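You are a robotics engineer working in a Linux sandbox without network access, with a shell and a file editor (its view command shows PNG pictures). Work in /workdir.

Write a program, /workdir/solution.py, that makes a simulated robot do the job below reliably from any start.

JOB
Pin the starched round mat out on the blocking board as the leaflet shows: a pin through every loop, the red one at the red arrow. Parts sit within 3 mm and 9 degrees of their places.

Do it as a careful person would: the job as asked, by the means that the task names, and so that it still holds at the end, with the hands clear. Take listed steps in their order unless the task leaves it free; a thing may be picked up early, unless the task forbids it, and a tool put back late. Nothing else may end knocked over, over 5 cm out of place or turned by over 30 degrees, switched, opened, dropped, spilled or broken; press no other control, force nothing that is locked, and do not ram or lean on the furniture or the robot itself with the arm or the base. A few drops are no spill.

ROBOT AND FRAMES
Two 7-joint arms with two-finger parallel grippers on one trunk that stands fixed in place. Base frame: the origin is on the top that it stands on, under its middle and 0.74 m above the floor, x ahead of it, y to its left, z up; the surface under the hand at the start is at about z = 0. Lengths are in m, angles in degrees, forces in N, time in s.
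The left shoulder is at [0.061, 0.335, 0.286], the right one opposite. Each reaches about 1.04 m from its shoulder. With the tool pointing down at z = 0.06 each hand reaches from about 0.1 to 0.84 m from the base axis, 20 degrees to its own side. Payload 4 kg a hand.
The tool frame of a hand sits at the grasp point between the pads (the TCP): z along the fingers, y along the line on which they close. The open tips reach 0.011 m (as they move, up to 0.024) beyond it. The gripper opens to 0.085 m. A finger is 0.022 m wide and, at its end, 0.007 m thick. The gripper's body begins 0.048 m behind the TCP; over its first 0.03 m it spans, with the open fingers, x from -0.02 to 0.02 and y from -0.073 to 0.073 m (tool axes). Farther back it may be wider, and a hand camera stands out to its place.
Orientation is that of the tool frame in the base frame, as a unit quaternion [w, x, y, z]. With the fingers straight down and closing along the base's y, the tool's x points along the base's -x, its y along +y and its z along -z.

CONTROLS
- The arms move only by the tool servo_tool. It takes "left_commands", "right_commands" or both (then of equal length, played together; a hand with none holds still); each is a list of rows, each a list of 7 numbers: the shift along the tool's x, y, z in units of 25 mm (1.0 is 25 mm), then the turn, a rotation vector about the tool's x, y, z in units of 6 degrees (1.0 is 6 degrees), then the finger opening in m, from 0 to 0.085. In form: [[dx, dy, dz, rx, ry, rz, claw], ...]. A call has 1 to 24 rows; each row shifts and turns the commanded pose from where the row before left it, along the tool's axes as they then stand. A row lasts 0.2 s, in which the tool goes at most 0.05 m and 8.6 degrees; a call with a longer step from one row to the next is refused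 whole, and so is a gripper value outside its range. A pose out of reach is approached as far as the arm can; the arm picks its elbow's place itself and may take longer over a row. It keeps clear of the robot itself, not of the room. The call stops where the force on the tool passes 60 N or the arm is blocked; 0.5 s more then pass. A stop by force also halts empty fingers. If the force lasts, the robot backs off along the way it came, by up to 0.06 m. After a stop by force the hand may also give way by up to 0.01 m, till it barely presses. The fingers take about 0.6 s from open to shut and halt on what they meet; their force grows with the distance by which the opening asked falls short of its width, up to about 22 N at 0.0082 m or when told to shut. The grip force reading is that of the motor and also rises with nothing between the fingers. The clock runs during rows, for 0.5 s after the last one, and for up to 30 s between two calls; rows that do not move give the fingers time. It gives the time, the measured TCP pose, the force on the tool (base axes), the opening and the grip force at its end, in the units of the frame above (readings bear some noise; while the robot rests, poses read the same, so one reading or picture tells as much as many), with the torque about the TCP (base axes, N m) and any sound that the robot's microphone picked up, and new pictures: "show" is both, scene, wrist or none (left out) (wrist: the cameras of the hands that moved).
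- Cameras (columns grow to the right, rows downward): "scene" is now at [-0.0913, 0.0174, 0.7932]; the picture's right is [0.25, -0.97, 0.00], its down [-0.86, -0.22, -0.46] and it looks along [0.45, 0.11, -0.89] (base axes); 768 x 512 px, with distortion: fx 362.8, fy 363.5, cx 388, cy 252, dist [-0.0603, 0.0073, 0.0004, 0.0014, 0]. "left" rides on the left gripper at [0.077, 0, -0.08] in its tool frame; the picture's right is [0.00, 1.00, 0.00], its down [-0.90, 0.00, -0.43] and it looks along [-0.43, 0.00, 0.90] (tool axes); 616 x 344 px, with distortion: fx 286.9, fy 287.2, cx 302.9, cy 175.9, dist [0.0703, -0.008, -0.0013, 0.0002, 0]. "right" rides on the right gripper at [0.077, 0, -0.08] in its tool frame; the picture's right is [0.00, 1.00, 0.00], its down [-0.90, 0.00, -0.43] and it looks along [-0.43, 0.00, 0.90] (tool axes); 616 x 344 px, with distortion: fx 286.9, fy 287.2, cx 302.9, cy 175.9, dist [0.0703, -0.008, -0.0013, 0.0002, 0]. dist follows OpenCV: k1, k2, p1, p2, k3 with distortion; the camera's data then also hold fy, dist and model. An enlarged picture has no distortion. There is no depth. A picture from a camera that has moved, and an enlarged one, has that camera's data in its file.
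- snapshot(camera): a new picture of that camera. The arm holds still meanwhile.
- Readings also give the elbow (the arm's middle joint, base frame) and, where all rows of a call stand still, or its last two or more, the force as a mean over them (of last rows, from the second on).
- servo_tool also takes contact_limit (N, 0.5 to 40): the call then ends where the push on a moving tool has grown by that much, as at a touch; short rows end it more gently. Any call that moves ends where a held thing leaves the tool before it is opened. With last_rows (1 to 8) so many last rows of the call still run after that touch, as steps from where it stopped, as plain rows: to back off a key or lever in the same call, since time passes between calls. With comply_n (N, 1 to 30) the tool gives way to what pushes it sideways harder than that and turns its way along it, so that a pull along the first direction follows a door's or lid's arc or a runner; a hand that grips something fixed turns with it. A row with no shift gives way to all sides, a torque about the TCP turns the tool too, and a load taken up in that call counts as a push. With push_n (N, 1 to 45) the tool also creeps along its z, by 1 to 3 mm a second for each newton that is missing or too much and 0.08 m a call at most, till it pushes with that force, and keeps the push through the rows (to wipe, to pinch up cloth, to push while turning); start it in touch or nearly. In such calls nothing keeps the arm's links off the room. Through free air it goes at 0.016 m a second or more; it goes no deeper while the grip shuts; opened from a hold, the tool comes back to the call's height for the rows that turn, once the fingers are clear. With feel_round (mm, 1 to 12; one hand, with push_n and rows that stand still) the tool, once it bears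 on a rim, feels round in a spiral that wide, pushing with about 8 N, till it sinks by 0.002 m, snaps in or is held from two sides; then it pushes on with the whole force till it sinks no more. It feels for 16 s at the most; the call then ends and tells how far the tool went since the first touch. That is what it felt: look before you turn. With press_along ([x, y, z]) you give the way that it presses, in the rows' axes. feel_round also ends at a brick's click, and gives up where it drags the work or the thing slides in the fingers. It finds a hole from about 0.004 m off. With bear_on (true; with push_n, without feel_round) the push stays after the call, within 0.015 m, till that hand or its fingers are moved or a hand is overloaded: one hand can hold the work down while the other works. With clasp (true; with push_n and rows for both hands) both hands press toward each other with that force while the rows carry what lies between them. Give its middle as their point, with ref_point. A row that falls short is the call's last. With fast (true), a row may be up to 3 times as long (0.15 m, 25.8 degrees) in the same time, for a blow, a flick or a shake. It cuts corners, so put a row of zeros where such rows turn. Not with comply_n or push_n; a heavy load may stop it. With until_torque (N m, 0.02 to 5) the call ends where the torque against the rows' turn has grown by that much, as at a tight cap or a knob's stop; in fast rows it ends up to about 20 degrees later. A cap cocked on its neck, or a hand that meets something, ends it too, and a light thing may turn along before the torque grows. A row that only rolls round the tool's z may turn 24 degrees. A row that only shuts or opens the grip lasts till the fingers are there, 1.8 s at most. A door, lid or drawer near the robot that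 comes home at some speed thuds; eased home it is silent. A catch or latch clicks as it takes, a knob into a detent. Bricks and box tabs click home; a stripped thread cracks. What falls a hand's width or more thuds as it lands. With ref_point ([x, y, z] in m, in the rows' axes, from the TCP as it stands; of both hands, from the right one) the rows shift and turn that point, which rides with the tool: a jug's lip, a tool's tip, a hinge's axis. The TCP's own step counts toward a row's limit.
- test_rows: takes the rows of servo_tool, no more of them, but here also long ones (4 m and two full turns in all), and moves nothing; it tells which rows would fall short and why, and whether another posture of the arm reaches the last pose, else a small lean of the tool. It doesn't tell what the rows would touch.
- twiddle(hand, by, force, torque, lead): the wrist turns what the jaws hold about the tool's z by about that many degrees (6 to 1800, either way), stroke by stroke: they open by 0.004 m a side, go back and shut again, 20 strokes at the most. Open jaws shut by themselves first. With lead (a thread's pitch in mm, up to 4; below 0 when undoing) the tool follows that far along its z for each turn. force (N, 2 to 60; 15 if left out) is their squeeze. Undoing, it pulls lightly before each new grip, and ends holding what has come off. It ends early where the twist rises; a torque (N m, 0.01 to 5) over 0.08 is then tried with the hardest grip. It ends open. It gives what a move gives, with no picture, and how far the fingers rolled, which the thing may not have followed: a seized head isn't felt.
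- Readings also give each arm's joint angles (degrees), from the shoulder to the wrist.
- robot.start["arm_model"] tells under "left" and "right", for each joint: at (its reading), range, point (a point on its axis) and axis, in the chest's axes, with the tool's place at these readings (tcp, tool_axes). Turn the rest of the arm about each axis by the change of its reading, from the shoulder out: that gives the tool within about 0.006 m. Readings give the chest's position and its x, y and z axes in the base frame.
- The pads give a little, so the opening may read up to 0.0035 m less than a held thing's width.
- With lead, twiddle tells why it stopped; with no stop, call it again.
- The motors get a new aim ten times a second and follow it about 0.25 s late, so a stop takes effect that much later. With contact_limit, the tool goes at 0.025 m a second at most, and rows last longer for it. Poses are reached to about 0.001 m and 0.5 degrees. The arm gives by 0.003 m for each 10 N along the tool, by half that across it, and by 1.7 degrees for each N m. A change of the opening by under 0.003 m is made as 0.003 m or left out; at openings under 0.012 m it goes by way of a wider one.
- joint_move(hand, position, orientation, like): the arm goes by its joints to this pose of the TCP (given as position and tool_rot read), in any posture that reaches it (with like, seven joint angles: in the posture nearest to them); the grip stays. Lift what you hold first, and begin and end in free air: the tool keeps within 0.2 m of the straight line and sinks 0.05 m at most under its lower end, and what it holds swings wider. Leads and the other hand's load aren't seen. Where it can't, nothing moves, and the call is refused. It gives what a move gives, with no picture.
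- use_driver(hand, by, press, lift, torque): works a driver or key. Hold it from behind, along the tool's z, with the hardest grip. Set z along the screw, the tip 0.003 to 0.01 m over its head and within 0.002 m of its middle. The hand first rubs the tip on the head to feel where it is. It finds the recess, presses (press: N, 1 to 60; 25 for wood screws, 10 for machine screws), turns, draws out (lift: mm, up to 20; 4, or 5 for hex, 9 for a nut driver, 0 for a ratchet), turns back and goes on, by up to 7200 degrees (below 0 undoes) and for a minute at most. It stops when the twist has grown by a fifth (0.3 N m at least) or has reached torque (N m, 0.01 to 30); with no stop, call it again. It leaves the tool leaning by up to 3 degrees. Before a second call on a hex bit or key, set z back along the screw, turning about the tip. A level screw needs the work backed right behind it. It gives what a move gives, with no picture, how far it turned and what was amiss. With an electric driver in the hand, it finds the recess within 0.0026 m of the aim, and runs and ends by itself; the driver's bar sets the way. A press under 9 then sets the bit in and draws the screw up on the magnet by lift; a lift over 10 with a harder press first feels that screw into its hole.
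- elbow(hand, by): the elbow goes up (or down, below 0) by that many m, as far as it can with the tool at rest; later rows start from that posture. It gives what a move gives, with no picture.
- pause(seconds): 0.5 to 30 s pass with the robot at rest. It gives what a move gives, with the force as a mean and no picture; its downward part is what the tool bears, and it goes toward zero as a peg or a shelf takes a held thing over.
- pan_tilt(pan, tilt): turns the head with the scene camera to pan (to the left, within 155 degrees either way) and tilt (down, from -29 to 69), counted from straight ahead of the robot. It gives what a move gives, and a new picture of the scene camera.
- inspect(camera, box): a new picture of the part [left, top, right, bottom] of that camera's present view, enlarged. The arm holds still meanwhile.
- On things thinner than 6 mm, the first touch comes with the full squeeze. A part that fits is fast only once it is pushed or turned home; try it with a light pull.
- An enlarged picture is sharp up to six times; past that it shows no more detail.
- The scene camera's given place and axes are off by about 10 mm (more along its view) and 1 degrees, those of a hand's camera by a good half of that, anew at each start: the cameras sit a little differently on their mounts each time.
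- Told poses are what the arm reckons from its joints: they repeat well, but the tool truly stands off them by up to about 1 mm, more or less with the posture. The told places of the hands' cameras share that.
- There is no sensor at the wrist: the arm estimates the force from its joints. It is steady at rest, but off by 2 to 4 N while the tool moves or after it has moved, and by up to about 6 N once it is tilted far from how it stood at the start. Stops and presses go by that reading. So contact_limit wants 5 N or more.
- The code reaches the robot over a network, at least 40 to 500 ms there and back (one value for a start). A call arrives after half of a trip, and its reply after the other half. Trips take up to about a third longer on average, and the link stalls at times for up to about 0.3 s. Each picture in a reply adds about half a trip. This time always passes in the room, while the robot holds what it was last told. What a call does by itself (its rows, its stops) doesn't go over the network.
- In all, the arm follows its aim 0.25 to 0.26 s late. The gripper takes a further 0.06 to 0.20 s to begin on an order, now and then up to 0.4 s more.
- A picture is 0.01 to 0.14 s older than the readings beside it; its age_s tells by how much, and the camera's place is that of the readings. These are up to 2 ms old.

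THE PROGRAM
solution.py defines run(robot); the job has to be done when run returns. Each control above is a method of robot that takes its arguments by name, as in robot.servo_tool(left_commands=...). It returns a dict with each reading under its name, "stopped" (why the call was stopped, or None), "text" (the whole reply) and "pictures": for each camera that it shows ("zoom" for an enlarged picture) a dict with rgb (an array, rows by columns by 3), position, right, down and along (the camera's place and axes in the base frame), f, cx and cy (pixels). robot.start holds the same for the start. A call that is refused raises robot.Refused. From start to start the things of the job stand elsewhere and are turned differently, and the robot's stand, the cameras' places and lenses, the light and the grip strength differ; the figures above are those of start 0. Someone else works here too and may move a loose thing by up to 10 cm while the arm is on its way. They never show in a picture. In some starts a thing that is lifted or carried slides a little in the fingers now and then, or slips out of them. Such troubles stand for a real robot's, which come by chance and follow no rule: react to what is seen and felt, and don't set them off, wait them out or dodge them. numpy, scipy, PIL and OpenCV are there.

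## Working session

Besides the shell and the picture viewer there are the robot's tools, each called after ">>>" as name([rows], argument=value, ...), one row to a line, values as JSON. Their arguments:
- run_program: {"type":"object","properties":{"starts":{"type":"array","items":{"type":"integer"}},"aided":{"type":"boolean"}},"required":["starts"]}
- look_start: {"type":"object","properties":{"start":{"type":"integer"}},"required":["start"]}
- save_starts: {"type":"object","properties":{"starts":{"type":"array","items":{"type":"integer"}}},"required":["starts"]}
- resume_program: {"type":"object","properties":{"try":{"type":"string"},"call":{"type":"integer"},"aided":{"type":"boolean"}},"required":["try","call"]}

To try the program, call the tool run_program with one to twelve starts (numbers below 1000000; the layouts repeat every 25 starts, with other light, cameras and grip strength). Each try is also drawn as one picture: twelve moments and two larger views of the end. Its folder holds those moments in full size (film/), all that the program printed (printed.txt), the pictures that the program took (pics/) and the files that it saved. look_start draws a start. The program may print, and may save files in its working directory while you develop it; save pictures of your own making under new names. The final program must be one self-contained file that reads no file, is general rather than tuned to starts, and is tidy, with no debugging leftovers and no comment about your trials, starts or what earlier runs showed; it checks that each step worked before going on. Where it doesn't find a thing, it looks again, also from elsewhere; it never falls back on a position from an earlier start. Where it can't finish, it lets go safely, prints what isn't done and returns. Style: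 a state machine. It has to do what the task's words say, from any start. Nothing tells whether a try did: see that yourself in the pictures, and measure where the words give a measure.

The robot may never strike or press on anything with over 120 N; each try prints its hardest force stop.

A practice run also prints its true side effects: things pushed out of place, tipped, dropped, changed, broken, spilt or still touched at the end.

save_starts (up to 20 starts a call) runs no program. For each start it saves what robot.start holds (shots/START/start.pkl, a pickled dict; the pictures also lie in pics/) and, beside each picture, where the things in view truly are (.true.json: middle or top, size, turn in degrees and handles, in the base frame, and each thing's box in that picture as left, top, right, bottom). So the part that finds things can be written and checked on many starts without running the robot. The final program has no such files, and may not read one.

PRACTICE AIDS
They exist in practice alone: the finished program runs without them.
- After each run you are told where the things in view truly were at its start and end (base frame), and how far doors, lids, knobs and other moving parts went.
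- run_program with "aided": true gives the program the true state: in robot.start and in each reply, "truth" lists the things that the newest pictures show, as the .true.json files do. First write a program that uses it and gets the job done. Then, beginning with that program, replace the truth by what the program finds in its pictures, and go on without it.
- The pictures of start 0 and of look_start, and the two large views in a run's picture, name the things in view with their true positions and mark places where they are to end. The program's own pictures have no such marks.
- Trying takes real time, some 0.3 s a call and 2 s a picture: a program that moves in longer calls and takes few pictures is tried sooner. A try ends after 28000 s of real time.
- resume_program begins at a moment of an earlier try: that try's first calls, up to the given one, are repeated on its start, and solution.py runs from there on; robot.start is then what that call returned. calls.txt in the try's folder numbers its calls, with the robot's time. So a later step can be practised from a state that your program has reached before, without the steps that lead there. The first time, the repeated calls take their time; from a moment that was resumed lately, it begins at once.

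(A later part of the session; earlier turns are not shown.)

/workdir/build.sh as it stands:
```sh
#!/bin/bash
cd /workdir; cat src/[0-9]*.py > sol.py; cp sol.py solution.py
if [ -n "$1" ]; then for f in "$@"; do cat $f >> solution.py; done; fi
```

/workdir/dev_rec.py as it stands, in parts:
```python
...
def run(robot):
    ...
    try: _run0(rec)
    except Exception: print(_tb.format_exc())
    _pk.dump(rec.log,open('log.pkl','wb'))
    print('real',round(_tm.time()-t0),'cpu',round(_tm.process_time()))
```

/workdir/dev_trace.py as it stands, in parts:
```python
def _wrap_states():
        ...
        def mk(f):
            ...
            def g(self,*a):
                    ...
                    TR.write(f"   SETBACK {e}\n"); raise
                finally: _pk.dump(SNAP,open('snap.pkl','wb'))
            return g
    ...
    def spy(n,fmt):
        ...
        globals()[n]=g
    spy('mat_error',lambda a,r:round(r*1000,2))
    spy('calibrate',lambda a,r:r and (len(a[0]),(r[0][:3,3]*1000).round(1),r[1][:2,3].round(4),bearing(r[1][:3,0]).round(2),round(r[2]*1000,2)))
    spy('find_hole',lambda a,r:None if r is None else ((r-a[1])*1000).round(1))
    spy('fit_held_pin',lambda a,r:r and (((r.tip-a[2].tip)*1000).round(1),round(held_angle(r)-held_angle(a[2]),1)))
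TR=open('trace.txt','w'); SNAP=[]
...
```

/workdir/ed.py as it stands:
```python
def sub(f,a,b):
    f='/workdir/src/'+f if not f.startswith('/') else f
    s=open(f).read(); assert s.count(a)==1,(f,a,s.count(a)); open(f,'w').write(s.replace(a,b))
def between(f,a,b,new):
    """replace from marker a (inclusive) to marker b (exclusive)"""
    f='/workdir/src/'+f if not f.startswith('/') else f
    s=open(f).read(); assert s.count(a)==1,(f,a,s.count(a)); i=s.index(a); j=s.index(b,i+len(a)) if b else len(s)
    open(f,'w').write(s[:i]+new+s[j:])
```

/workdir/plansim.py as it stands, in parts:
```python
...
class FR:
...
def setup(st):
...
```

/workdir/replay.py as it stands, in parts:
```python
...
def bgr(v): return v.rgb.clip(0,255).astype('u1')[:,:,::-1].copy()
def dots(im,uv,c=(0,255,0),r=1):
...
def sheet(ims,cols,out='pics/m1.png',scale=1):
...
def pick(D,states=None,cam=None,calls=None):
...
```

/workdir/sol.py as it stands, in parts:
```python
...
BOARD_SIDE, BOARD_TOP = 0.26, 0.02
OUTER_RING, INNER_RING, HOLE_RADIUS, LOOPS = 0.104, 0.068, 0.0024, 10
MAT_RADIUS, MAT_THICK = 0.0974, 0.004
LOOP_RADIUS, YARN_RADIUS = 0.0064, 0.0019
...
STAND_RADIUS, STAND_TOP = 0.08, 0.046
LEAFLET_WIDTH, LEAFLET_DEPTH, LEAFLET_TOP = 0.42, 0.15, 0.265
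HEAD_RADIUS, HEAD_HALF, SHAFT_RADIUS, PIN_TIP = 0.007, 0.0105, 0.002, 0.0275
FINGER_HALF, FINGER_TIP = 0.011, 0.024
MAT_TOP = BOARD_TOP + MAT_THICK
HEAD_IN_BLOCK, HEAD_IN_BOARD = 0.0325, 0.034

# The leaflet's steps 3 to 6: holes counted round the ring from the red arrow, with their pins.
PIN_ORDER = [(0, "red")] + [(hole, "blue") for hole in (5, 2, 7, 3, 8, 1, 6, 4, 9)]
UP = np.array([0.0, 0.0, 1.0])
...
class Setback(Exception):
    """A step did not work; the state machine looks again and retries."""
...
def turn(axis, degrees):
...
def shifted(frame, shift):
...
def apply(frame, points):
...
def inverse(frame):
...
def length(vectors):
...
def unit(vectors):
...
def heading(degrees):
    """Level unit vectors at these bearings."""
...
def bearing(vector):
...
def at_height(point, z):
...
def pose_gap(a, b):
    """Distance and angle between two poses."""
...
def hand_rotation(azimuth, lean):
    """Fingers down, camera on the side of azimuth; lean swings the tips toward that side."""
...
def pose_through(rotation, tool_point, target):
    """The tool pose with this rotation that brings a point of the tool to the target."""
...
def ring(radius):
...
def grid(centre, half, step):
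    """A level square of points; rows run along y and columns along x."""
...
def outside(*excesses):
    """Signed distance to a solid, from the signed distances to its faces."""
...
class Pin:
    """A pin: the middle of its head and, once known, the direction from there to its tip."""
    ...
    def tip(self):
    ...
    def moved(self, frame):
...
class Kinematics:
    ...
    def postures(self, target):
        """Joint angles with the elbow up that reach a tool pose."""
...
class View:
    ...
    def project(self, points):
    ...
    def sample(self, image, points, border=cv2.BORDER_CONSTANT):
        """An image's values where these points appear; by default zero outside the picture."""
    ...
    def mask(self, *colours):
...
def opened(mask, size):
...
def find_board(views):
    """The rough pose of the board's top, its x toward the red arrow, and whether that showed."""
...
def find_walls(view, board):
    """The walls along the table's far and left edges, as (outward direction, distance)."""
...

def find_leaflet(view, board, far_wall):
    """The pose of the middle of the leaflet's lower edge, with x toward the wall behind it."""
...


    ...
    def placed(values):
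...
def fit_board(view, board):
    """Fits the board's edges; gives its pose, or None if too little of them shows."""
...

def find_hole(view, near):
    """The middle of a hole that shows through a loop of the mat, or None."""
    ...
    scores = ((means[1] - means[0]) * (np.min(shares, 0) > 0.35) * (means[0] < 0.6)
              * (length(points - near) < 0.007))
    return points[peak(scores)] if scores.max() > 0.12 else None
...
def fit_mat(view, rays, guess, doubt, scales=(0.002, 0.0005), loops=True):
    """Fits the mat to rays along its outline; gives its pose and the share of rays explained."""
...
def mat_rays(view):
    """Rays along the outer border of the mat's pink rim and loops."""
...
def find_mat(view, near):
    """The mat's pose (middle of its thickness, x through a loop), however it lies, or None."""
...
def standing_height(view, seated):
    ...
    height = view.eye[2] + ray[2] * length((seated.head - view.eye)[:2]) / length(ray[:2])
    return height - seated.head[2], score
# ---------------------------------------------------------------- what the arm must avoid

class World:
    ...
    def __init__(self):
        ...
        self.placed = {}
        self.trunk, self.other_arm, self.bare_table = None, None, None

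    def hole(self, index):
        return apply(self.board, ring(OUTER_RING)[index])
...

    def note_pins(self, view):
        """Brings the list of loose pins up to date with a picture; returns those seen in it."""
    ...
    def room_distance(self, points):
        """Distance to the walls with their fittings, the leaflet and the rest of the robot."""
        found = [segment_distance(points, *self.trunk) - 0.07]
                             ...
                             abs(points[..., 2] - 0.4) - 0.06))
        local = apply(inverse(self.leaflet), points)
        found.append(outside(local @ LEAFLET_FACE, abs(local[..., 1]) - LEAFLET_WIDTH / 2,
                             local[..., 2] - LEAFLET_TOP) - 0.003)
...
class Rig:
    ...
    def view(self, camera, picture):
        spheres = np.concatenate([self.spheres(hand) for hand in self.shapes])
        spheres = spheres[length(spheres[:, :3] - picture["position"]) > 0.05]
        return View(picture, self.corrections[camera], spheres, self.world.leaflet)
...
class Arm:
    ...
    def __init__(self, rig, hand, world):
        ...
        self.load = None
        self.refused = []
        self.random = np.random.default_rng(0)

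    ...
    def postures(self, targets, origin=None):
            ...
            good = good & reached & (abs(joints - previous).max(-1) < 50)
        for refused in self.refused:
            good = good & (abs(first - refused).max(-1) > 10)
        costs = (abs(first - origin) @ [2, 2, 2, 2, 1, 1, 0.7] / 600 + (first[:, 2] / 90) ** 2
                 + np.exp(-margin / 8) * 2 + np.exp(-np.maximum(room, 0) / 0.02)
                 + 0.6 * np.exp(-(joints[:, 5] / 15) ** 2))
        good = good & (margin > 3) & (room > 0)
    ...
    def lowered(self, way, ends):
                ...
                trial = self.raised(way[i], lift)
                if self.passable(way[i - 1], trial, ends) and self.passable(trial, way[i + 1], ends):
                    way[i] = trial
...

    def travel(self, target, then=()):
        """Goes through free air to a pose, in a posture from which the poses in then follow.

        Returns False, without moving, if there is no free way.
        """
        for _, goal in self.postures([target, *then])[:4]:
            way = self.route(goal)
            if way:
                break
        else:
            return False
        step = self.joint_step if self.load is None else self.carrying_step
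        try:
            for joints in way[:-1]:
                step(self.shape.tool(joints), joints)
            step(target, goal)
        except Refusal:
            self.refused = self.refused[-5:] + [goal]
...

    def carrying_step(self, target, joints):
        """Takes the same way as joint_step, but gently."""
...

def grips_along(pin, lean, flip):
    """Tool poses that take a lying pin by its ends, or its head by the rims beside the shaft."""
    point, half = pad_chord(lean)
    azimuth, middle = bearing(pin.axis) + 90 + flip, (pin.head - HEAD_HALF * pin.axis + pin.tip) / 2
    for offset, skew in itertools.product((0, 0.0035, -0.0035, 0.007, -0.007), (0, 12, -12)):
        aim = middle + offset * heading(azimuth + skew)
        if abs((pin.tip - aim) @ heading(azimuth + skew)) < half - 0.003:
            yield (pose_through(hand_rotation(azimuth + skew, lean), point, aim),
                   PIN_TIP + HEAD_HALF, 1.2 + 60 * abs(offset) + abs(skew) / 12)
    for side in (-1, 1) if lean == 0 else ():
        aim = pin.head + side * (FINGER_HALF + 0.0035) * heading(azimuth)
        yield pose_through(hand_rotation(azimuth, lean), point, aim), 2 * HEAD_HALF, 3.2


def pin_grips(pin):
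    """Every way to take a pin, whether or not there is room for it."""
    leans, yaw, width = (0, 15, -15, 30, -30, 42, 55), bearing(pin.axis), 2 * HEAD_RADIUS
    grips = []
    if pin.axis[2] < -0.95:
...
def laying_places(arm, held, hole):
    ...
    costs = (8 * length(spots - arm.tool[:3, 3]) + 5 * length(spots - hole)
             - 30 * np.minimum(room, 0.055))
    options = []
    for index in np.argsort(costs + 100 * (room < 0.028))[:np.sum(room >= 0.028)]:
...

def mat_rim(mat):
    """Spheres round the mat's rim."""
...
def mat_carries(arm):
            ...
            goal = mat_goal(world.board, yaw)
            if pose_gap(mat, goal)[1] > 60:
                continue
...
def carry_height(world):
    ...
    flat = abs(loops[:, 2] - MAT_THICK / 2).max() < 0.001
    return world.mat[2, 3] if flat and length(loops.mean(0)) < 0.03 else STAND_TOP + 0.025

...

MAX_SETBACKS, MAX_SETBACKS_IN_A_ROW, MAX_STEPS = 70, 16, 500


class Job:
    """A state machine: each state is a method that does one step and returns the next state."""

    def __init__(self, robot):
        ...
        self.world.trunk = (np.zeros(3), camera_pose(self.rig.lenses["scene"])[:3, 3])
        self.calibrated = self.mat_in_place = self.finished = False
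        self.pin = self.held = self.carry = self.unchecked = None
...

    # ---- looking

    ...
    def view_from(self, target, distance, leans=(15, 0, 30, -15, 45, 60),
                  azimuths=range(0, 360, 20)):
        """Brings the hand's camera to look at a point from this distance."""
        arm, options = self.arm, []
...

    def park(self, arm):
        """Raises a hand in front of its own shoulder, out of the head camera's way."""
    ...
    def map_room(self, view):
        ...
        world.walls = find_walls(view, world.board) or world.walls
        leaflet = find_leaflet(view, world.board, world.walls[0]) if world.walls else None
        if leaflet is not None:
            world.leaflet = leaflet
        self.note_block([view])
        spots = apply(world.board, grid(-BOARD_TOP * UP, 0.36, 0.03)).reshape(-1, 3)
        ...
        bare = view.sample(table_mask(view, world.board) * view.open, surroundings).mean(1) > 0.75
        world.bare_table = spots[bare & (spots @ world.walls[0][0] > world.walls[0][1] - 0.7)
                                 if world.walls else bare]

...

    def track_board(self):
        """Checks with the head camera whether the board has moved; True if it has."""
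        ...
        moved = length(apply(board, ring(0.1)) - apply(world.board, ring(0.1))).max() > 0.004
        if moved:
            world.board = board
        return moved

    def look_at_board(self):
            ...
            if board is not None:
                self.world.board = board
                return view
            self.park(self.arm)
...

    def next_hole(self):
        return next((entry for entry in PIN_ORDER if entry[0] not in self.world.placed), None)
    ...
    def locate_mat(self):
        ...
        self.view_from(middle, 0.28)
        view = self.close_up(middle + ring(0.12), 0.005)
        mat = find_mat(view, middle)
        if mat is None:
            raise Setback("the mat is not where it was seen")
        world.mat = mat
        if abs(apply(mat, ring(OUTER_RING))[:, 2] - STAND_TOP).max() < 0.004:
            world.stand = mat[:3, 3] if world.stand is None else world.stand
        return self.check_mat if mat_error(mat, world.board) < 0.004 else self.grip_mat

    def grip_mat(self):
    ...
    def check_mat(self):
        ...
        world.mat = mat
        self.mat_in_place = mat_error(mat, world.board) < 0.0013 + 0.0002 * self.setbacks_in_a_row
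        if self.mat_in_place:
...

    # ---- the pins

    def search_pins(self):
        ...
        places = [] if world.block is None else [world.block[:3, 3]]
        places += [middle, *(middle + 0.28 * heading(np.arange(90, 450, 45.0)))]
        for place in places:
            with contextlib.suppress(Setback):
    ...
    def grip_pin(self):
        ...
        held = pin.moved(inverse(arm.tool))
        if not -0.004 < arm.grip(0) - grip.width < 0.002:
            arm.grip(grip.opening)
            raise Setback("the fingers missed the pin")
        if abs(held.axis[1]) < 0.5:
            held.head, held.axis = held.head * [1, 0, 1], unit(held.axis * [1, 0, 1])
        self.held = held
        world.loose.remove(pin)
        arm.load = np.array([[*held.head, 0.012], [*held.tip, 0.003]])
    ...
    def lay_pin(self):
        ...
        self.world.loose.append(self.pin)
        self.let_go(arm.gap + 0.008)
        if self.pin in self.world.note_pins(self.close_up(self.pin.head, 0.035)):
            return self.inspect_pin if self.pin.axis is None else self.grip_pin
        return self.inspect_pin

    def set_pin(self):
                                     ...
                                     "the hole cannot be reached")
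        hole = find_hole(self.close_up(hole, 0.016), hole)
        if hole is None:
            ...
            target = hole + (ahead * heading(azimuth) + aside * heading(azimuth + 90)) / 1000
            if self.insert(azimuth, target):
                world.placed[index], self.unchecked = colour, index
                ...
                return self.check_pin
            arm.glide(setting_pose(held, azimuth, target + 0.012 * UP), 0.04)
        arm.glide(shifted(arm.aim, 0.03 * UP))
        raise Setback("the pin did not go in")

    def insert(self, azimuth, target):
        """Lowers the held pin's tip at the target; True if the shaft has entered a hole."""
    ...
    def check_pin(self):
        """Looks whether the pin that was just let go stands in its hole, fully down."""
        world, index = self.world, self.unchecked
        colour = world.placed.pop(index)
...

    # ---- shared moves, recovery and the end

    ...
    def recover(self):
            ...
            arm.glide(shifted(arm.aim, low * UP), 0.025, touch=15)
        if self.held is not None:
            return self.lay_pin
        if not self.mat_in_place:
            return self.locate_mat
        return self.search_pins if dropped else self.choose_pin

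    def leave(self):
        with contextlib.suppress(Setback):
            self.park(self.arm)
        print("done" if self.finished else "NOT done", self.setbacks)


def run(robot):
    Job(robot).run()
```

View /workdir/pics/m1.png

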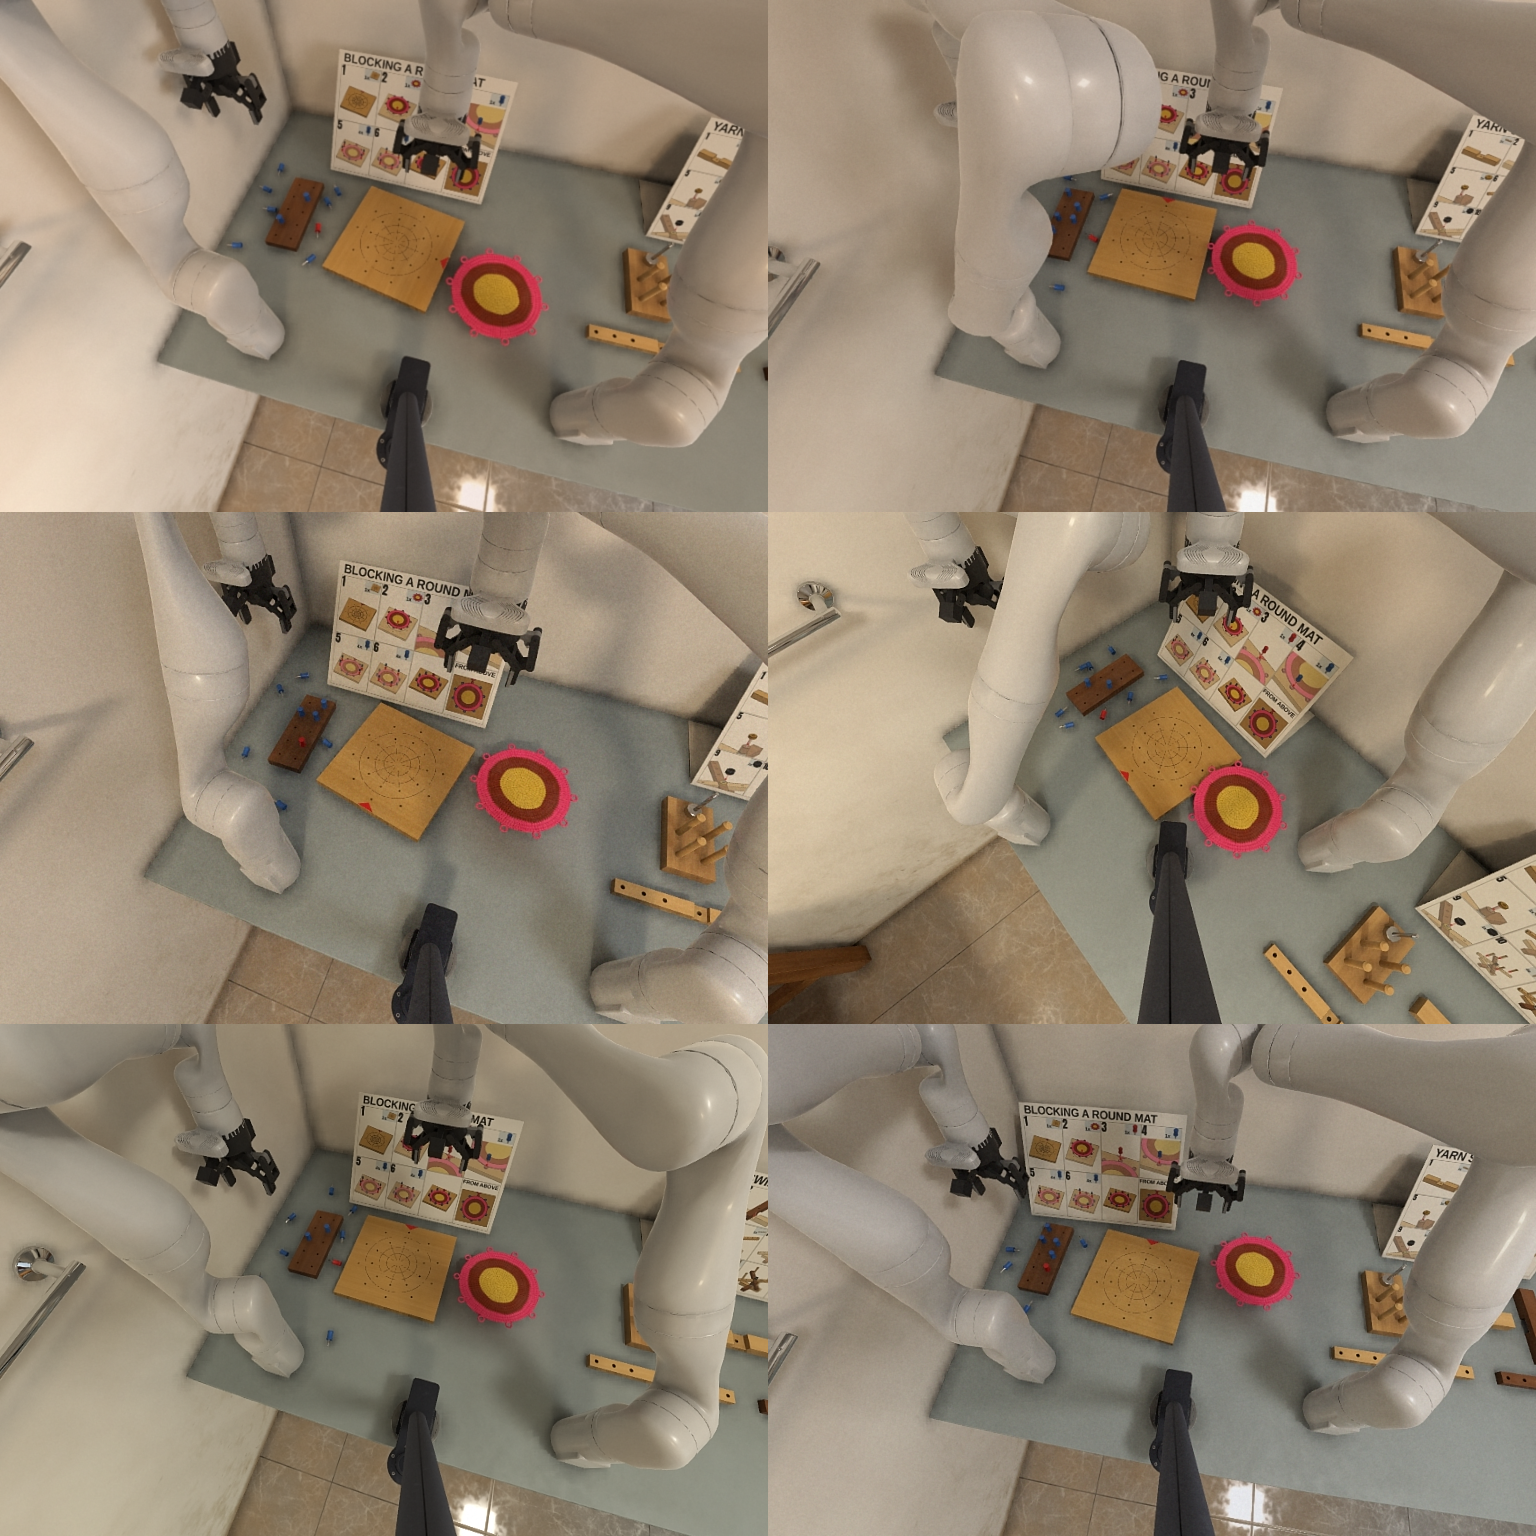

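```bash
cd /workdir && export OMP_NUM_THREADS=1 OPENBLAS_NUM_THREADS=1 && cp -r src src_bak_011 && python3 - <<'EOF'
from ed import *
sub('10_geometry.py','0.0325, 0.034\n','0.0325, 0.0345\n')
sub('55_held.py','''    return height - seated.head[2], score
''','''    return height - seated.head[2] if score > 1.5 else None


def top_shows(view, pin):
    """Whether a picture from above has a standing pin's colour where its head should be."""
    return view.sample(view.mask(pin.colour), pin.head + 0.008 * UP + ring(0.004)).mean() > 0.55
''')
# arm
between('70_arm.py','    def travel(','    def carrying_step','''    def travel(self, target, then=()):
        """Goes through free air to a pose, in a posture from which the poses in then follow.

        Returns False if there is no way that is free and that the robot accepts.
        """
        step = self.joint_step if self.load is None else self.carrying_step
        for _, goal in self.postures([target, *then])[:5]:
            way = self.route(goal)
            if way:
                with contextlib.suppress(Refusal):
                    for joints in way[:-1]:
                        step(self.shape.tool(joints), joints)
                    step(target, goal)
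                    return True
        return False

''')
sub('70_arm.py','''        for refused in self.refused:
            good = good & (abs(first - refused).max(-1) > 10)
''','''        wrist_flips = (first[:, 5] * origin[5] < 0) & (self.load is not None)
''')
sub('70_arm.py','''+ 0.6 * np.exp(-(joints[:, 5] / 15) ** 2))''','''+ 0.6 * np.exp(-(joints[:, 5] / 15) ** 2) + 0.6 * wrist_flips)''')
sub('70_arm.py','''        self.refused = []
''','')
sub('70_arm.py','''                if self.passable(way[i - 1], trial, ends) and self.passable(trial, way[i + 1], ends):''',
'''                if (abs(trial - way[i]).max() < 30 and self.passable(way[i - 1], trial, ends)
                        and self.passable(trial, way[i + 1], ends)):''')
# plans
between('75_plans.py','def grips_along','def pin_grips','''def grips_along(pin, lean, flip):
    """Tool poses that take a lying pin by its ends, or its head by the rims beside the shaft."""
    point, _ = pad_chord(lean)
    azimuth = bearing(pin.axis) + 90 + flip
    middle = (pin.head - HEAD_HALF * pin.axis + pin.tip) / 2
    for offset, skew in itertools.product((0, 0.0035, -0.0035, 0.007, -0.007), (0, 12, -12)):
        tool = pose_through(hand_rotation(azimuth + skew, lean), point - 0.001 * UP,
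                            middle + offset * heading(azimuth + skew))
        x, _, z = apply(inverse(tool), pin.tip)
        if min(FINGER_HALF - abs(x), WIDE_FINGER_TIP - z) > 0.003:
            yield (tool, PIN_TIP + HEAD_HALF,
                   1.2 + 60 * abs(offset) + abs(skew) / 12 + 0.02 * abs(lean))
    for side in (-1, 1) if lean == 0 else ():
        aim = pin.head + side * (FINGER_HALF + 0.0035) * heading(azimuth)
        yield pose_through(hand_rotation(azimuth, lean), point, aim), 2 * HEAD_HALF, 3.2


''')
sub('10_geometry.py','FINGER_HALF, FINGER_TIP = 0.011, 0.024','FINGER_HALF, FINGER_TIP, WIDE_FINGER_TIP = 0.011, 0.024, 0.0224')
sub('75_plans.py','''             - 30 * np.minimum(room, 0.055))''','''             - 30 * np.minimum(room, 0.055)
             - 20 * np.minimum(length((spots - arm.shape.shoulder)[:, :2]), 0.27))''')
# world
sub('60_world.py','''        self.trunk, self.other_arm, self.bare_table = None, None, None
''','''        self.trunk, self.other_arm, self.bare_table = None, None, None
        self.neighbour = -2.0
''')
sub('60_world.py','''    def note_pins(self''','''    def move_board(self, board):
        """Notes a new pose of the board, and of the mat if that lies on it."""
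        if self.mat is not None and mat_error(self.mat, self.board) < 0.03:
            self.mat = board @ inverse(self.board) @ self.mat
        self.board = board

    def note_pins(self''')
sub('60_world.py','''"""Distance to the walls with their fittings, the leaflet and the rest of the robot."""''',
 '''"""Distance to the walls, their rail, the next workplace, the leaflet and the robot."""''')
sub('60_world.py','''        local = apply(inverse(self.leaflet), points)
''','''        found.append(outside(points @ aside - self.neighbour, points[..., 2] - LEAFLET_TOP))
        local = apply(inverse(self.leaflet), points)
''')
sub('40_room.py','''def find_leaflet(''','''def find_neighbour(view, board, walls):
    """How far toward the left wall the wooden parts of the next workplace reach."""
    (ahead, far), (aside, _) = walls
    points = grid(at_height(board[:3, 3], 0), 0.8, 0.01)
    wooden = view.sample(opened(view.mask("wood"), 5) * view.open, points) > 0.5
    beside = ((points - board[:3, 3]) @ aside < -0.38) & (abs(points @ ahead - far + 0.35) < 0.3)
    return (points @ aside)[wooden & beside].max(initial=-2.0)


def find_leaflet(''')
sub('45_calib.py','''def find_hole(''','''def loop_shows(view, hole):
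    """Whether a loop of the mat lies round a hole."""
    yarn = grid(hole + MAT_THICK * UP, 0.003, 0.001)[..., None, :] + ring(LOOP_RADIUS)
    return view.sample(view.mask("pink", "red", "blue"), yarn).mean(-1).max() > 0.85


def find_hole(''')
sub('45_calib.py','''(length(points - near) < 0.007))''','''(length(points - near) < 0.0045))''')
EOF
./build.sh; cat > t_hole.py <<'EOF'
from replay import *
from sol import *
import sys
R=[]
for D in sys.argv[1:]:
    for v in pick(D,['set_pin'],'left'):
        held=Pin(**v.snap['held']); p=held.moved(v.tool)
        if abs(p.tip[2]-0.058)>0.003: continue
        idx=next(i for i,c in PIN_ORDER if i not in v.world.placed); h=v.world.hole(idx)
        f=find_hole(v,h); az=unit(v.tool[:3,0]*[1,1,0]); B=np.array([az,np.cross(UP,az)])
        tan=np.cross(UP,unit(h-v.world.board[:3,3])); rad=unit(h-v.world.board[:3,3])
        R.append([*(B@(f-h)*1000 if f is not None else (99,99)),loop_shows(v,h)]+[loop_shows(v,h+d) for d in (0.005*tan,0.008*tan,0.012*tan,0.005*rad,0.008*rad)])
R=np.array(R,float); print(np.percentile(R[:,:2],[0,5,50,95,100],axis=0).round(1),R[:,2:].mean(0).round(2))
EOF
python3 t_hole.py runs/011*; python3 - <<'EOF'
from plansim import *
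for st in range(25):
    d=pickle.load(open(f'shots/{st}/start.pkl','rb')); r=FR(d); j=Job(r)
    v=j.rig.view('scene',j.rig.lenses['scene']); b,_=find_board([v]); W=find_walls(v,b); n=find_neighbour(v,b,W)
    print(st,round(W[1][1]-n,2),round(b[:3,3]@W[1][0]-n,2),end=' | ')
EOF
```

```text
[[-3.  -1.3]
 [-2.1 -1.1]
 [-0.8 -0.5]
 [ 0.5  0.5]
 [ 1.1  0.7]] [1.   0.72 0.07 0.   0.69 0.02]
0 0.92 0.48 | 1 0.92 0.5 | 2 0.89 0.5 | 3 0.91 0.51 | 4 0.91 0.51 | 5 0.89 0.49 | 6 0.91 0.5 | 7 0.89 0.47 | 8 0.88 0.47 | 9 0.92 0.49 | 10 0.91 0.5 | 11 0.91 0.47 | 12 0.9 0.45 | 13 0.91 0.51 | 14 0.91 0.48 | 15 0.89 0.47 | 16 0.87 0.47 | 17 0.9 0.46 | 18 0.89 0.48 | 19 0.9 0.5 | 20 0.92 0.48 | 21 0.9 0.51 | 22 0.92 0.49 | 23 0.89 0.48 | 24 0.88 0.49 | 
```

```bash
cd /workdir && export OMP_NUM_THREADS=1 OPENBLAS_NUM_THREADS=1 && python3 - <<'EOF'
from ed import *
sub('45_calib.py','UP, 0.003, 0.001)[..., None, :]','UP, 0.002, 0.001)[..., None, :]')
sub('70_arm.py','''        spheres = np.concatenate([self.spheres(hand) for hand in self.shapes])
''','''        heads = [[(*(pin.head + z * UP), 0.009) for z in (-0.007, 0, 0.007)]
                 for pin in self.world.placed_pins()]
        spheres = np.concatenate([self.spheres(hand) for hand in self.shapes] + heads)
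''')
sub('75_plans.py','if pose_gap(mat, goal)[1] > 60:','if pose_gap(mat, goal)[1] > (18 if world.placed else 60):')
sub('75_plans.py','''    return world.mat[2, 3] if flat and length(loops.mean(0)) < 0.03 else STAND_TOP + 0.025''',
'''    nudged = world.placed or flat and length(loops.mean(0)) < 0.03
    return BOARD_TOP + MAT_THICK / 2 if nudged else STAND_TOP + 0.025''')
J='80_job.py'
between(J,'        self.calibrated = self.mat_in_place','    # ---- looking','''        self.calibrated = self.mat_in_place = self.hole_confirmed = self.pin_unchecked = False
        self.pin = self.held = self.carry = None
        self.setbacks = self.setbacks_in_a_row = 0
        self.faults = []

    def run(self):
        state = self.survey_room
        for _ in range(MAX_STEPS):
            try:
                state = state()
            except SETBACKS as setback:
                print(f"{state.__name__}: {setback}")
                self.setbacks += 1
                self.setbacks_in_a_row += 1
                state = self.recover
            if (state is None or self.setbacks > MAX_SETBACKS
                    or self.setbacks_in_a_row > MAX_SETBACKS_IN_A_ROW):
                break
        self.leave()
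        self.report(checked=state is None)

''')
sub(J,'''= 70, 16, 500
''','''= 70, 16, 500

# A fit that finds nothing to work on in its picture counts as a setback too.
SETBACKS = (Setback, ValueError, IndexError, cv2.error)
''')
between(J,'        """Brings the hand\'s camera to look','    def park','''        """Brings the hand's camera to look at a point from this distance, or else askance."""
        arm = self.arm
        for stretch, askance in ((1, 0), (1.3, 0), (1.2, 0.6), (1.2, -0.6)):
            sight = apply(self.rig.mounts[arm.hand],
                          stretch * distance * unit(np.array([askance, -0.15, 1])))
            options = []
            for rank, lean in enumerate(leans):
                tools = np.array([pose_through(hand_rotation(azimuth, lean), sight, target)
                                  for azimuth in azimuths])
                for tool in tools[self.world.clearance(tools, arm.gap, load=arm.load) > 0.02]:
                    options += [(cost + 0.25 * rank, tool) for cost, _ in arm.postures([tool])[:1]]
            if any(arm.travel(tool) for tool in ranked(options)[:4]):
                return
        raise Setback("there is no place to look from")

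''')
sub(J,'''        leaflet = find_leaflet(view, world.board, world.walls[0]) if world.walls else None
        if leaflet is not None:
            world.leaflet = leaflet
''','''        if not world.walls:
            return
        leaflet = find_leaflet(view, world.board, world.walls[0])
        if leaflet is not None:
            world.leaflet = leaflet
        world.neighbour = max(world.neighbour, find_neighbour(view, world.board, world.walls))
''')
sub(J,'''        world.bare_table = spots[bare & (spots @ world.walls[0][0] > world.walls[0][1] - 0.7)
                                 if world.walls else bare]''','''        ahead, far = world.walls[0]
        world.bare_table = spots[bare & (spots @ ahead > far - 0.7)]''')
sub(J,'''        if moved:
            world.board = board
''','''        if moved:
            world.move_board(board)
''')
sub(J,'''                self.world.board = board
                return view''','''                self.world.move_board(board)
                return view''')
sub(J,'''    def next_hole(self):''','''    def pin_stands(self, seated):
        """Looks for a pin in its hole from above, and if need be once more at a slant."""
        for leans in ((15, 30, 0), (-15, 45)):
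            self.view_from(seated.head, 0.19, leans)
            if top_shows(self.close_up(seated.head, 0.03), seated):
                return True
        return False

    def next_hole(self):''')
between(J,'        self.mat_in_place = mat_error(mat, world.board) <','    # ---- the pins','''        slack = 0.0013 + 0.001 * len(world.placed) + 0.0002 * self.setbacks_in_a_row
        self.mat_in_place = mat_error(mat, world.board) < min(slack, 0.0035)
        if self.held is not None:
            self.hole_confirmed = self.mat_in_place
            return self.set_pin if self.mat_in_place else self.lay_pin
        if not self.mat_in_place:
            self.setbacks_in_a_row += 1
            return self.grip_mat
        self.setbacks_in_a_row = 0
        return self.choose_pin if world.placed else self.search_pins

''')
between(J,'        places += [middle, *(middle + 0.28','        for place in places:','''        again = self.setbacks_in_a_row
        around = (0.28, 0.4, 0.22)[again % 3] * heading(np.arange(90, 450, 45) + 17 * again)
        places += [place for place in (middle, *(middle + around))
                   if all(place @ outward < distance + 0.05 for outward, distance in world.walls)]
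''')
sub(J,'''        if not -0.004 < arm.grip(0) - grip.width < 0.002:
            arm.grip(grip.opening)
            raise Setback("the fingers missed the pin")
        if abs(held.axis[1]) < 0.5:
            held.head, held.axis = held.head * [1, 0, 1], unit(held.axis * [1, 0, 1])
        self.held = held
''','''        endwise = abs(held.axis[1]) > 0.5
        if not 2 * (HEAD_HALF if endwise else HEAD_RADIUS) - 0.004 < arm.grip(0) < grip.width + 0.002:
            arm.grip(grip.opening)
            raise Setback("the fingers missed the pin")
        if not endwise:
            held.axis = unit(held.axis * [1, 0, 1])
        if arm.gap < 0.03:
            held.head = held.head * [1, 0, 1]
        self.held, self.hole_confirmed = held, False
''')
sub(J,'''        self.let_go(arm.gap + 0.008)
''','''        self.let_go(arm.gap + 0.008)
        if not self.mat_in_place:
            return self.locate_mat
''')
between(J,'        hole = find_hole(self.close_up(hole, 0.016), hole)','    def insert(','''        view = self.close_up(hole, 0.016)
        seen = find_hole(view, hole) if loop_shows(view, hole) else None
        if seen is not None:
            ahead = heading(azimuth)
            hole = hole + 0.85 * (seen - hole) - 0.4 * ((seen - hole) @ ahead) * ahead
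        elif not self.hole_confirmed:
            return self.set_pin if self.track_board() else self.check_mat
        for height in (0.03, 0.012):
            arm.glide(setting_pose(self.held, azimuth, hole + height * UP), CARRYING_SPEED)
        for ahead, aside in PROBES:
            pin = self.held.moved(arm.tool)
            held = fit_held_pin(self.close_up([pin.head - HEAD_HALF * pin.axis, pin.tip], 0.011),
                                arm.tool, self.held)
            self.held = held or self.held
            if held is None or not ready_to_set(held):
                break
            target = hole + (ahead * heading(azimuth) + aside * heading(azimuth + 90)) / 1000
            arm.glide(setting_pose(held, azimuth, target + 0.012 * UP), 0.04)
            if self.insert(azimuth, target):
                world.placed[index], self.pin_unchecked = colour, True
                self.let_go(SIDE_OPENING)
                return self.check_pin
            arm.glide(setting_pose(held, azimuth, target + 0.012 * UP), 0.04)
        arm.glide(shifted(arm.aim, 0.03 * UP), CARRYING_SPEED)
        raise Setback("the pin did not go in")

''')
sub(J,'''            arm.glide(setting_pose(held, azimuth, target + 0.012 * UP), 0.04)
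            if self.insert''','''            if self.insert''')
sub(J,'''# A fit that finds''','''# Where a pin's tip is tried in turn, in mm ahead of and beside the place seen for the hole.
PROBES = ((0, 0), (1.7, 0), (-1.7, 0), (3.4, 0), (-3.4, 0), (0, 1.6), (0, -1.6))

# A fit that finds''')
between(J,'        world, index = self.world, self.unchecked','    # ---- shared moves','''        seated = self.world.placed_pins()[-1]
        height = standing_height(self.close_up(seated.head, 0.024), seated)
        return self.press_pin if height is None or height > 0.0025 else self.accept_pin

    def press_pin(self):
        """Makes sure that a doubtful pin is in its hole, and presses it home with the fingertips."""
        arm, world = self.arm, self.world
        seated = world.placed_pins()[-1]
        if not self.pin_stands(seated):
            world.placed.popitem()
            self.pin_unchecked = False
            world.note_pins(self.rig.snapshot(arm.hand))
            raise Setback("the pin does not stand in its hole")
        arm.grip(0)
        tool = self.first_reached(arm, pressing_poses(arm, seated), pressing_path,
                                  "there is no room to press the pin")
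        arm.glide(backed(tool, APPROACH / 2))
        arm.glide(tool, 0.008, touch=15)
        if arm.tool[2, 3] - tool[2, 3] > 0.0025:
            self.faults.append(f"the pin in hole {list(world.placed)[-1]} is not fully down")
        arm.glide(backed(tool, APPROACH))
        arm.grip(SIDE_OPENING)
        return self.accept_pin

    def accept_pin(self):
        """After the first pin the mat can still turn, so it is checked again."""
        self.pin_unchecked, self.setbacks_in_a_row = False, 0
        return self.check_mat if len(self.world.placed) == 1 else self.choose_pin

    def check_all(self):
        world = self.world
        view = self.look_at_board()
        for index, seated in zip(list(world.placed), world.placed_pins()):
            if not top_shows(view, seated) and not self.pin_stands(seated):
                del world.placed[index]
                raise Setback(f"the pin is gone from hole {index}")
        mat = find_mat(view, world.mat[:3, 3])
        if mat is None:
            raise Setback("the mat does not show on the board")
        self.mat_in_place = mat_error(mat, world.board) < 0.0035
        return None

''')
between(J,'        if self.held is not None:\n            return self.lay_pin\n        if not self.mat_in_place:','def run(robot)','''        if self.held is not None:
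            return self.lay_pin
        if self.pin_unchecked:
            return self.press_pin
        if not self.mat_in_place:
            return self.locate_mat
        return self.search_pins if dropped else self.choose_pin

    def leave(self):
        """Puts down whatever is still held and gets the hand clear."""
        arm = self.arm
        with contextlib.suppress(*SETBACKS):
            if self.recover() == self.lay_pin:
                self.lay_pin()
        with contextlib.suppress(*SETBACKS):
            if self.held is not None:
                arm.glide(shifted(arm.aim, -arm.aim[2, 3] * UP), 0.02, touch=5)
                self.let_go(arm.gap + 0.008)
        with contextlib.suppress(*SETBACKS):
            if self.world.other_arm is not None:
                self.park(arm)

    def report(self, checked):
        undone = [] if self.mat_in_place else ["the mat is not in its place on the board"]
        undone += [f"hole {index} from the arrow has no {colour} pin"
                   for index, colour in PIN_ORDER if index not in self.world.placed]
        undone += self.faults + ([] if checked else ["the last check was not made"])
        print("Not done: " + "; ".join(undone) if undone else "Done: the mat is pinned out.")


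''')
EOF
./build.sh dev_rec.py dev_trace.py; python3 - <<'EOF'
from replay import *
from sol import *
for D in sorted(glob.glob('runs/011_*')):
    for v in pick(D,['check_all'],'left'):
        w=v.world; b=fit_board(v,w.board); w.board=b; m=find_mat(v,w.mat[:3,3])
        sh=fit_mat(v,mat_rays(v),m,np.array([.1,.1,1e-5,1e-5,1e-5,1]))[1]
        print(D,round(mat_error(m,b)*1000,1),round(sh,2),[v.sample(v.mask(p.colour),p.head+0.008*UP+ring(0.004)).mean().round(1).item() for p in w.placed_pins()])
EOF
```

```text
runs/011_start1 6.2 1.0 [1.0, 0.4000000059604645, 1.0, 1.0, 1.0, 1.0, 1.0, 0.5, 1.0, 1.0]
runs/011_start11 2.0 0.91 [1.0, 1.0, 1.0, 1.0, 1.0, 1.0, 1.0, 1.0, 1.0, 1.0]
runs/011_start20 5.6 1.0 [1.0, 1.0, 1.0, 1.0, 0.4000000059604645, 1.0, 1.0, 1.0, 1.0, 1.0]
runs/011_start3 4.8 1.0 [1.0, 1.0, 1.0, 1.0, 1.0, 1.0, 1.0, 1.0, 1.0, 1.0]
runs/011_start6 6.0 1.0 [1.0, 1.0, 1.0, 1.0, 1.0, 1.0, 1.0, 0.800000011920929, 1.0, 1.0]
runs/011_start7 5.5 1.0 [1.0, 1.0, 1.0, 0.6000000238418579, 1.0, 1.0, 1.0, 0.6000000238418579, 1.0, 1.0]
```

```bash
cd /workdir && python3 - <<'EOF'
from replay import *
from sol import *
ims=[]
for D in ['runs/011_start1','runs/011_start20']:
    for v in pick(D,['check_all'],'left'):
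        w=v.world; w.board=fit_board(v,w.board)
        im=bgr(v); im[v.mask('blue')]=im[v.mask('blue')]//2+np.array([127,60,0],'u1'); im=cv2.resize(im[:,120:500],None,fx=2.2,fy=2.2)
        for p in w.placed_pins():
            P=p.head+0.008*UP+ring(0.004); dots(im,(v.project(P)-[120,0]+.5)*2.2-.5)
            print(v.sample(v.hue,P).mean().round(),v.sample(v.strength,P).mean().round(2),end='; ')
        ims.append(im)
sheet(ims,2)
EOF
```

```text
-3.0 1.3; 32.0 0.33; 129.0 0.52; 136.0 0.67; 133.0 0.61; 135.0 0.66; 130.0 0.5; 49.0 0.4; 133.0 0.63; 136.0 0.68; -5.0 1.44; 128.0 0.57; 132.0 0.59; 123.0 0.4; 41.0 0.29; 131.0 0.57; 132.0 0.59; 124.0 0.41; 130.0 0.57; 131.0 0.57; 
```

View /workdir/pics/m1.png

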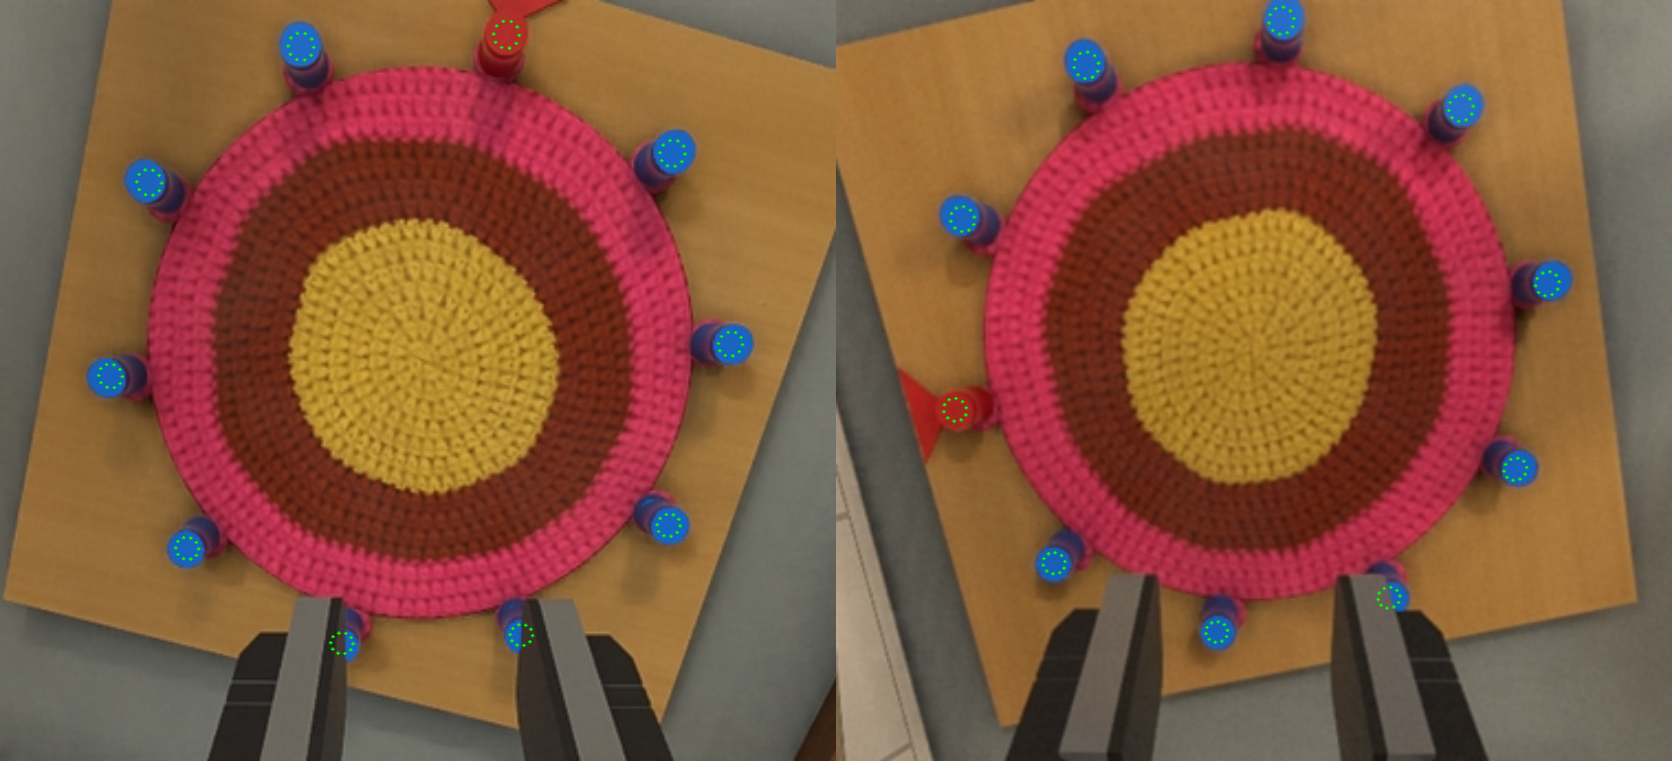

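```bash
cd /workdir && export OMP_NUM_THREADS=1 OPENBLAS_NUM_THREADS=1 && python3 - <<'EOF'
from ed import *
J='80_job.py'
sub('60_world.py','mat_error(self.mat, self.board) < 0.03','mat_error(self.mat, self.board) < 0.05')
sub('60_world.py','''    def move_board(''','''    def mat_miss(self):
        """How far the mat is from its place; two pins leave it no room to turn."""
        if len(self.placed) > 1:
            return length((self.mat - self.board)[:2, 3])
        return mat_error(self.mat, self.board)

    def move_board(''')
sub(J,'''        mat = find_mat(view, world.mat[:3, 3])
        if mat is None:
            raise Setback("the mat does not show on the board")
        self.mat_in_place = mat_error(mat, world.board) < 0.0035
''','''        self.note_mat(view)
        self.mat_in_place = world.mat_miss() < 0.003
''')
sub(J,'''        view = self.look_at_board()
        mat = find_mat(view, world.mat[:3, 3])
        if mat is None:
            raise Setback("the mat does not show on the board")
        world.mat = mat
''','''        self.note_mat(self.look_at_board())
''')
sub(J,'''        view = self.close_up(middle + ring(0.12), 0.005)
        mat = find_mat(view, middle)
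        if mat is None:
            raise Setback("the mat is not where it was seen")
        world.mat = mat
        if abs(apply(mat, ring(OUTER_RING))[:, 2] - STAND_TOP).max() < 0.004:
            world.stand = mat[:3, 3] if world.stand is None else world.stand
        return self.check_mat if mat_error(mat, world.board) < 0.004 else self.grip_mat
''','''        self.note_mat(self.close_up(middle + ring(0.12), 0.005))
        loops = apply(world.mat, ring(OUTER_RING))
        if world.stand is None and abs(loops[:, 2] - STAND_TOP).max() < 0.004:
            world.stand = world.mat[:3, 3]
        return self.check_mat if world.mat_miss() < 0.004 else self.grip_mat
''')
sub(J,'mat_error(mat, world.board) < min(slack, 0.0035)','world.mat_miss() < min(slack, 0.0035)')
sub(J,'''    def track_board(self):''','''    def note_mat(self, view):
        mat = find_mat(view, self.world.mat[:3, 3])
        if mat is None:
            raise Setback("the mat is not where it was expected")
        self.world.mat = mat

    def track_board(self):''')
sub('75_plans.py','''def mat_rim(''','''def pressing_path(tool):
    return [backed(tool, APPROACH), backed(tool, APPROACH / 4)]


def pressing_poses(arm, seated):
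    """Tool poses that bring the shut fingertips onto a seated pin's head, the best first."""
    tools = [pose_through(hand_rotation(azimuth, 0), FINGER_TIP * UP, seated.head + HEAD_HALF * UP)
             for azimuth in range(0, 360, 20)]
    costs = [path_cost(arm, pressing_path(tool), 0) for tool in tools]
    return ranked([(found[0], tool) for found, tool in zip(costs, tools) if found])


def mat_rim(''')
s=open('dev_trace.py').read()
s=s.replace("    spy('mat_error',lambda a,r:round(r*1000,2))\n","    spy('mat_error',lambda a,r:round(r*1000,2))\n    spy('standing_height',lambda a,r:r and round(r*1000,1))\n    spy('loop_shows',lambda a,r:r)\n")
s=s.replace("""                finally: _pk""","""                except Exception:
                    print(_tb.format_exc()); raise
                finally: _pk""")
open('dev_trace.py','w').write(s)
EOF
./build.sh dev_rec.py dev_trace.py; python3 -m pyflakes sol.py 2>&1 | head; timeout 550 python3 plansim.py 24 6 7 17
```

```text
python3.13: No module named pyflakes
24 t457 cpu22 carry4.8 nj4 S38/11 D47/10 S26/10 S47/12 S33/10 v[ 0.28 -0.04]D81/11 S32/10 D57/13 v[ 0.26 -0.04]D115/13
6 t599 cpu28 carry5.5 nj24 D33/10 e[0.18 0.02]D69/10 e[0.18 0.02]D85/11 S44/13 e[0.51 0.32]D41/10 S46/10 S35/12 D57/13 v[0.29 0.47]D65/10 v[0.52 0.3 ]D70/13multiprocessing.pool.RemoteTraceback: 
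"""
Traceback (most recent call last):
  File "/workdir/plansim.py", line 43, in sim
    c0=time.process_time(); j,r=setup(st); w=j.world; arm=j.arm; out=[]
                                ~~~~~^^^^
  File "/workdir/plansim.py", line 40, in setup
    w.other_arm=j.rig.spheres('left'); j.park(j.idle); w.other_arm=j.rig.spheres('right'); j.park(j.arm)
                                       ~~~~~~^^^^^^^^
  File "/workdir/sol.py", line 1750, in park
    self.first_reached(arm, ranked(options), lambda tool: [tool], "no place to park")
    ~~~~~~~~~~~~~~~~~~^^^^^^^^^^^^^^^^^^^^^^^^^^^^^^^^^^^^^^^^^^^^^^^^^^^^^^^^^^^^^^^
  File "/workdir/sol.py", line 1722, in first_reached
    raise Setback(failure)
sol.Setback: no place to park
"""

The above exception was the direct cause of the following exception:

Traceback (most recent call last):
  File "/workdir/plansim.py", line 70, in <module>
    for l in Pool(2).imap(sim,[int(a) for a in sys.argv[1:]] or range(25)): print(l,flush=True)
             ~~~~~~~~~~~~^^^^^^^^^^^^^^^^^^^^^^^^^^^^^^^^^^^^^^^^^^^^^^^^^
sol.Setback: no place to park
```

```bash
cd /workdir && python3 - <<'EOF'
from plansim import *
for st in (0,7,8):
    d=pickle.load(open(f'shots/{st}/start.pkl','rb')); r=FR(d); j=Job(r)
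    v=j.rig.view('scene',j.rig.lenses['scene']); b,_=find_board([v]); W=find_walls(v,b); n=find_neighbour(v,b,W)
    print(st, 'shoulder',round(j.idle.shape.shoulder@W[1][0]-n,2),round(W[0][1]-j.idle.shape.shoulder@W[0][0],2))
    for t in things(st):
        c=np.array(t['centre'])
        if c@W[1][0]<n+0.05: print('  ',t['name'],round(c@W[1][0]-n,2),round(W[0][1]-c@W[0][0],2),t['size'],t.get('foot_top_z'))
EOF
```

```text
0 shoulder 0.04 0.66
7 shoulder -0.24 0.62
   wooden peg -0.12 0.33 [0.017, 0.017, 0.094] [0.011, 0.105]
   wooden peg -0.12 0.38 [0.017, 0.017, 0.094] [0.011, 0.105]
   steel spindle -0.14 0.28 [0.03, 0.03, 0.108] [0.006, 0.113]
8 shoulder 0.07 0.27
```

```bash
cd /workdir && export OMP_NUM_THREADS=1 OPENBLAS_NUM_THREADS=1 && python3 - <<'EOF'
from ed import *
sub('60_world.py','''        found.append(outside(points @ aside - self.neighbour, points[..., 2] - LEAFLET_TOP))
''','''        found += [outside(points @ aside - self.neighbour, far - depth - points @ ahead,
                          points[..., 2] - top) for depth, top in ((0.24, LEAFLET_TOP), (0.7, 0.12))]
''')
EOF
./build.sh dev_rec.py dev_trace.py; timeout 550 python3 - <<'EOF'
from plansim import *
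for st in range(25):
    try: setup(st); print(st,end=' ')
    except Setback as e: print(st,e)
EOF
```

```text
0 1 2 3 4 5 6 7 8 9 10 11 12 13 14 15 16 17 18 19 20 21 22 23 24 
```

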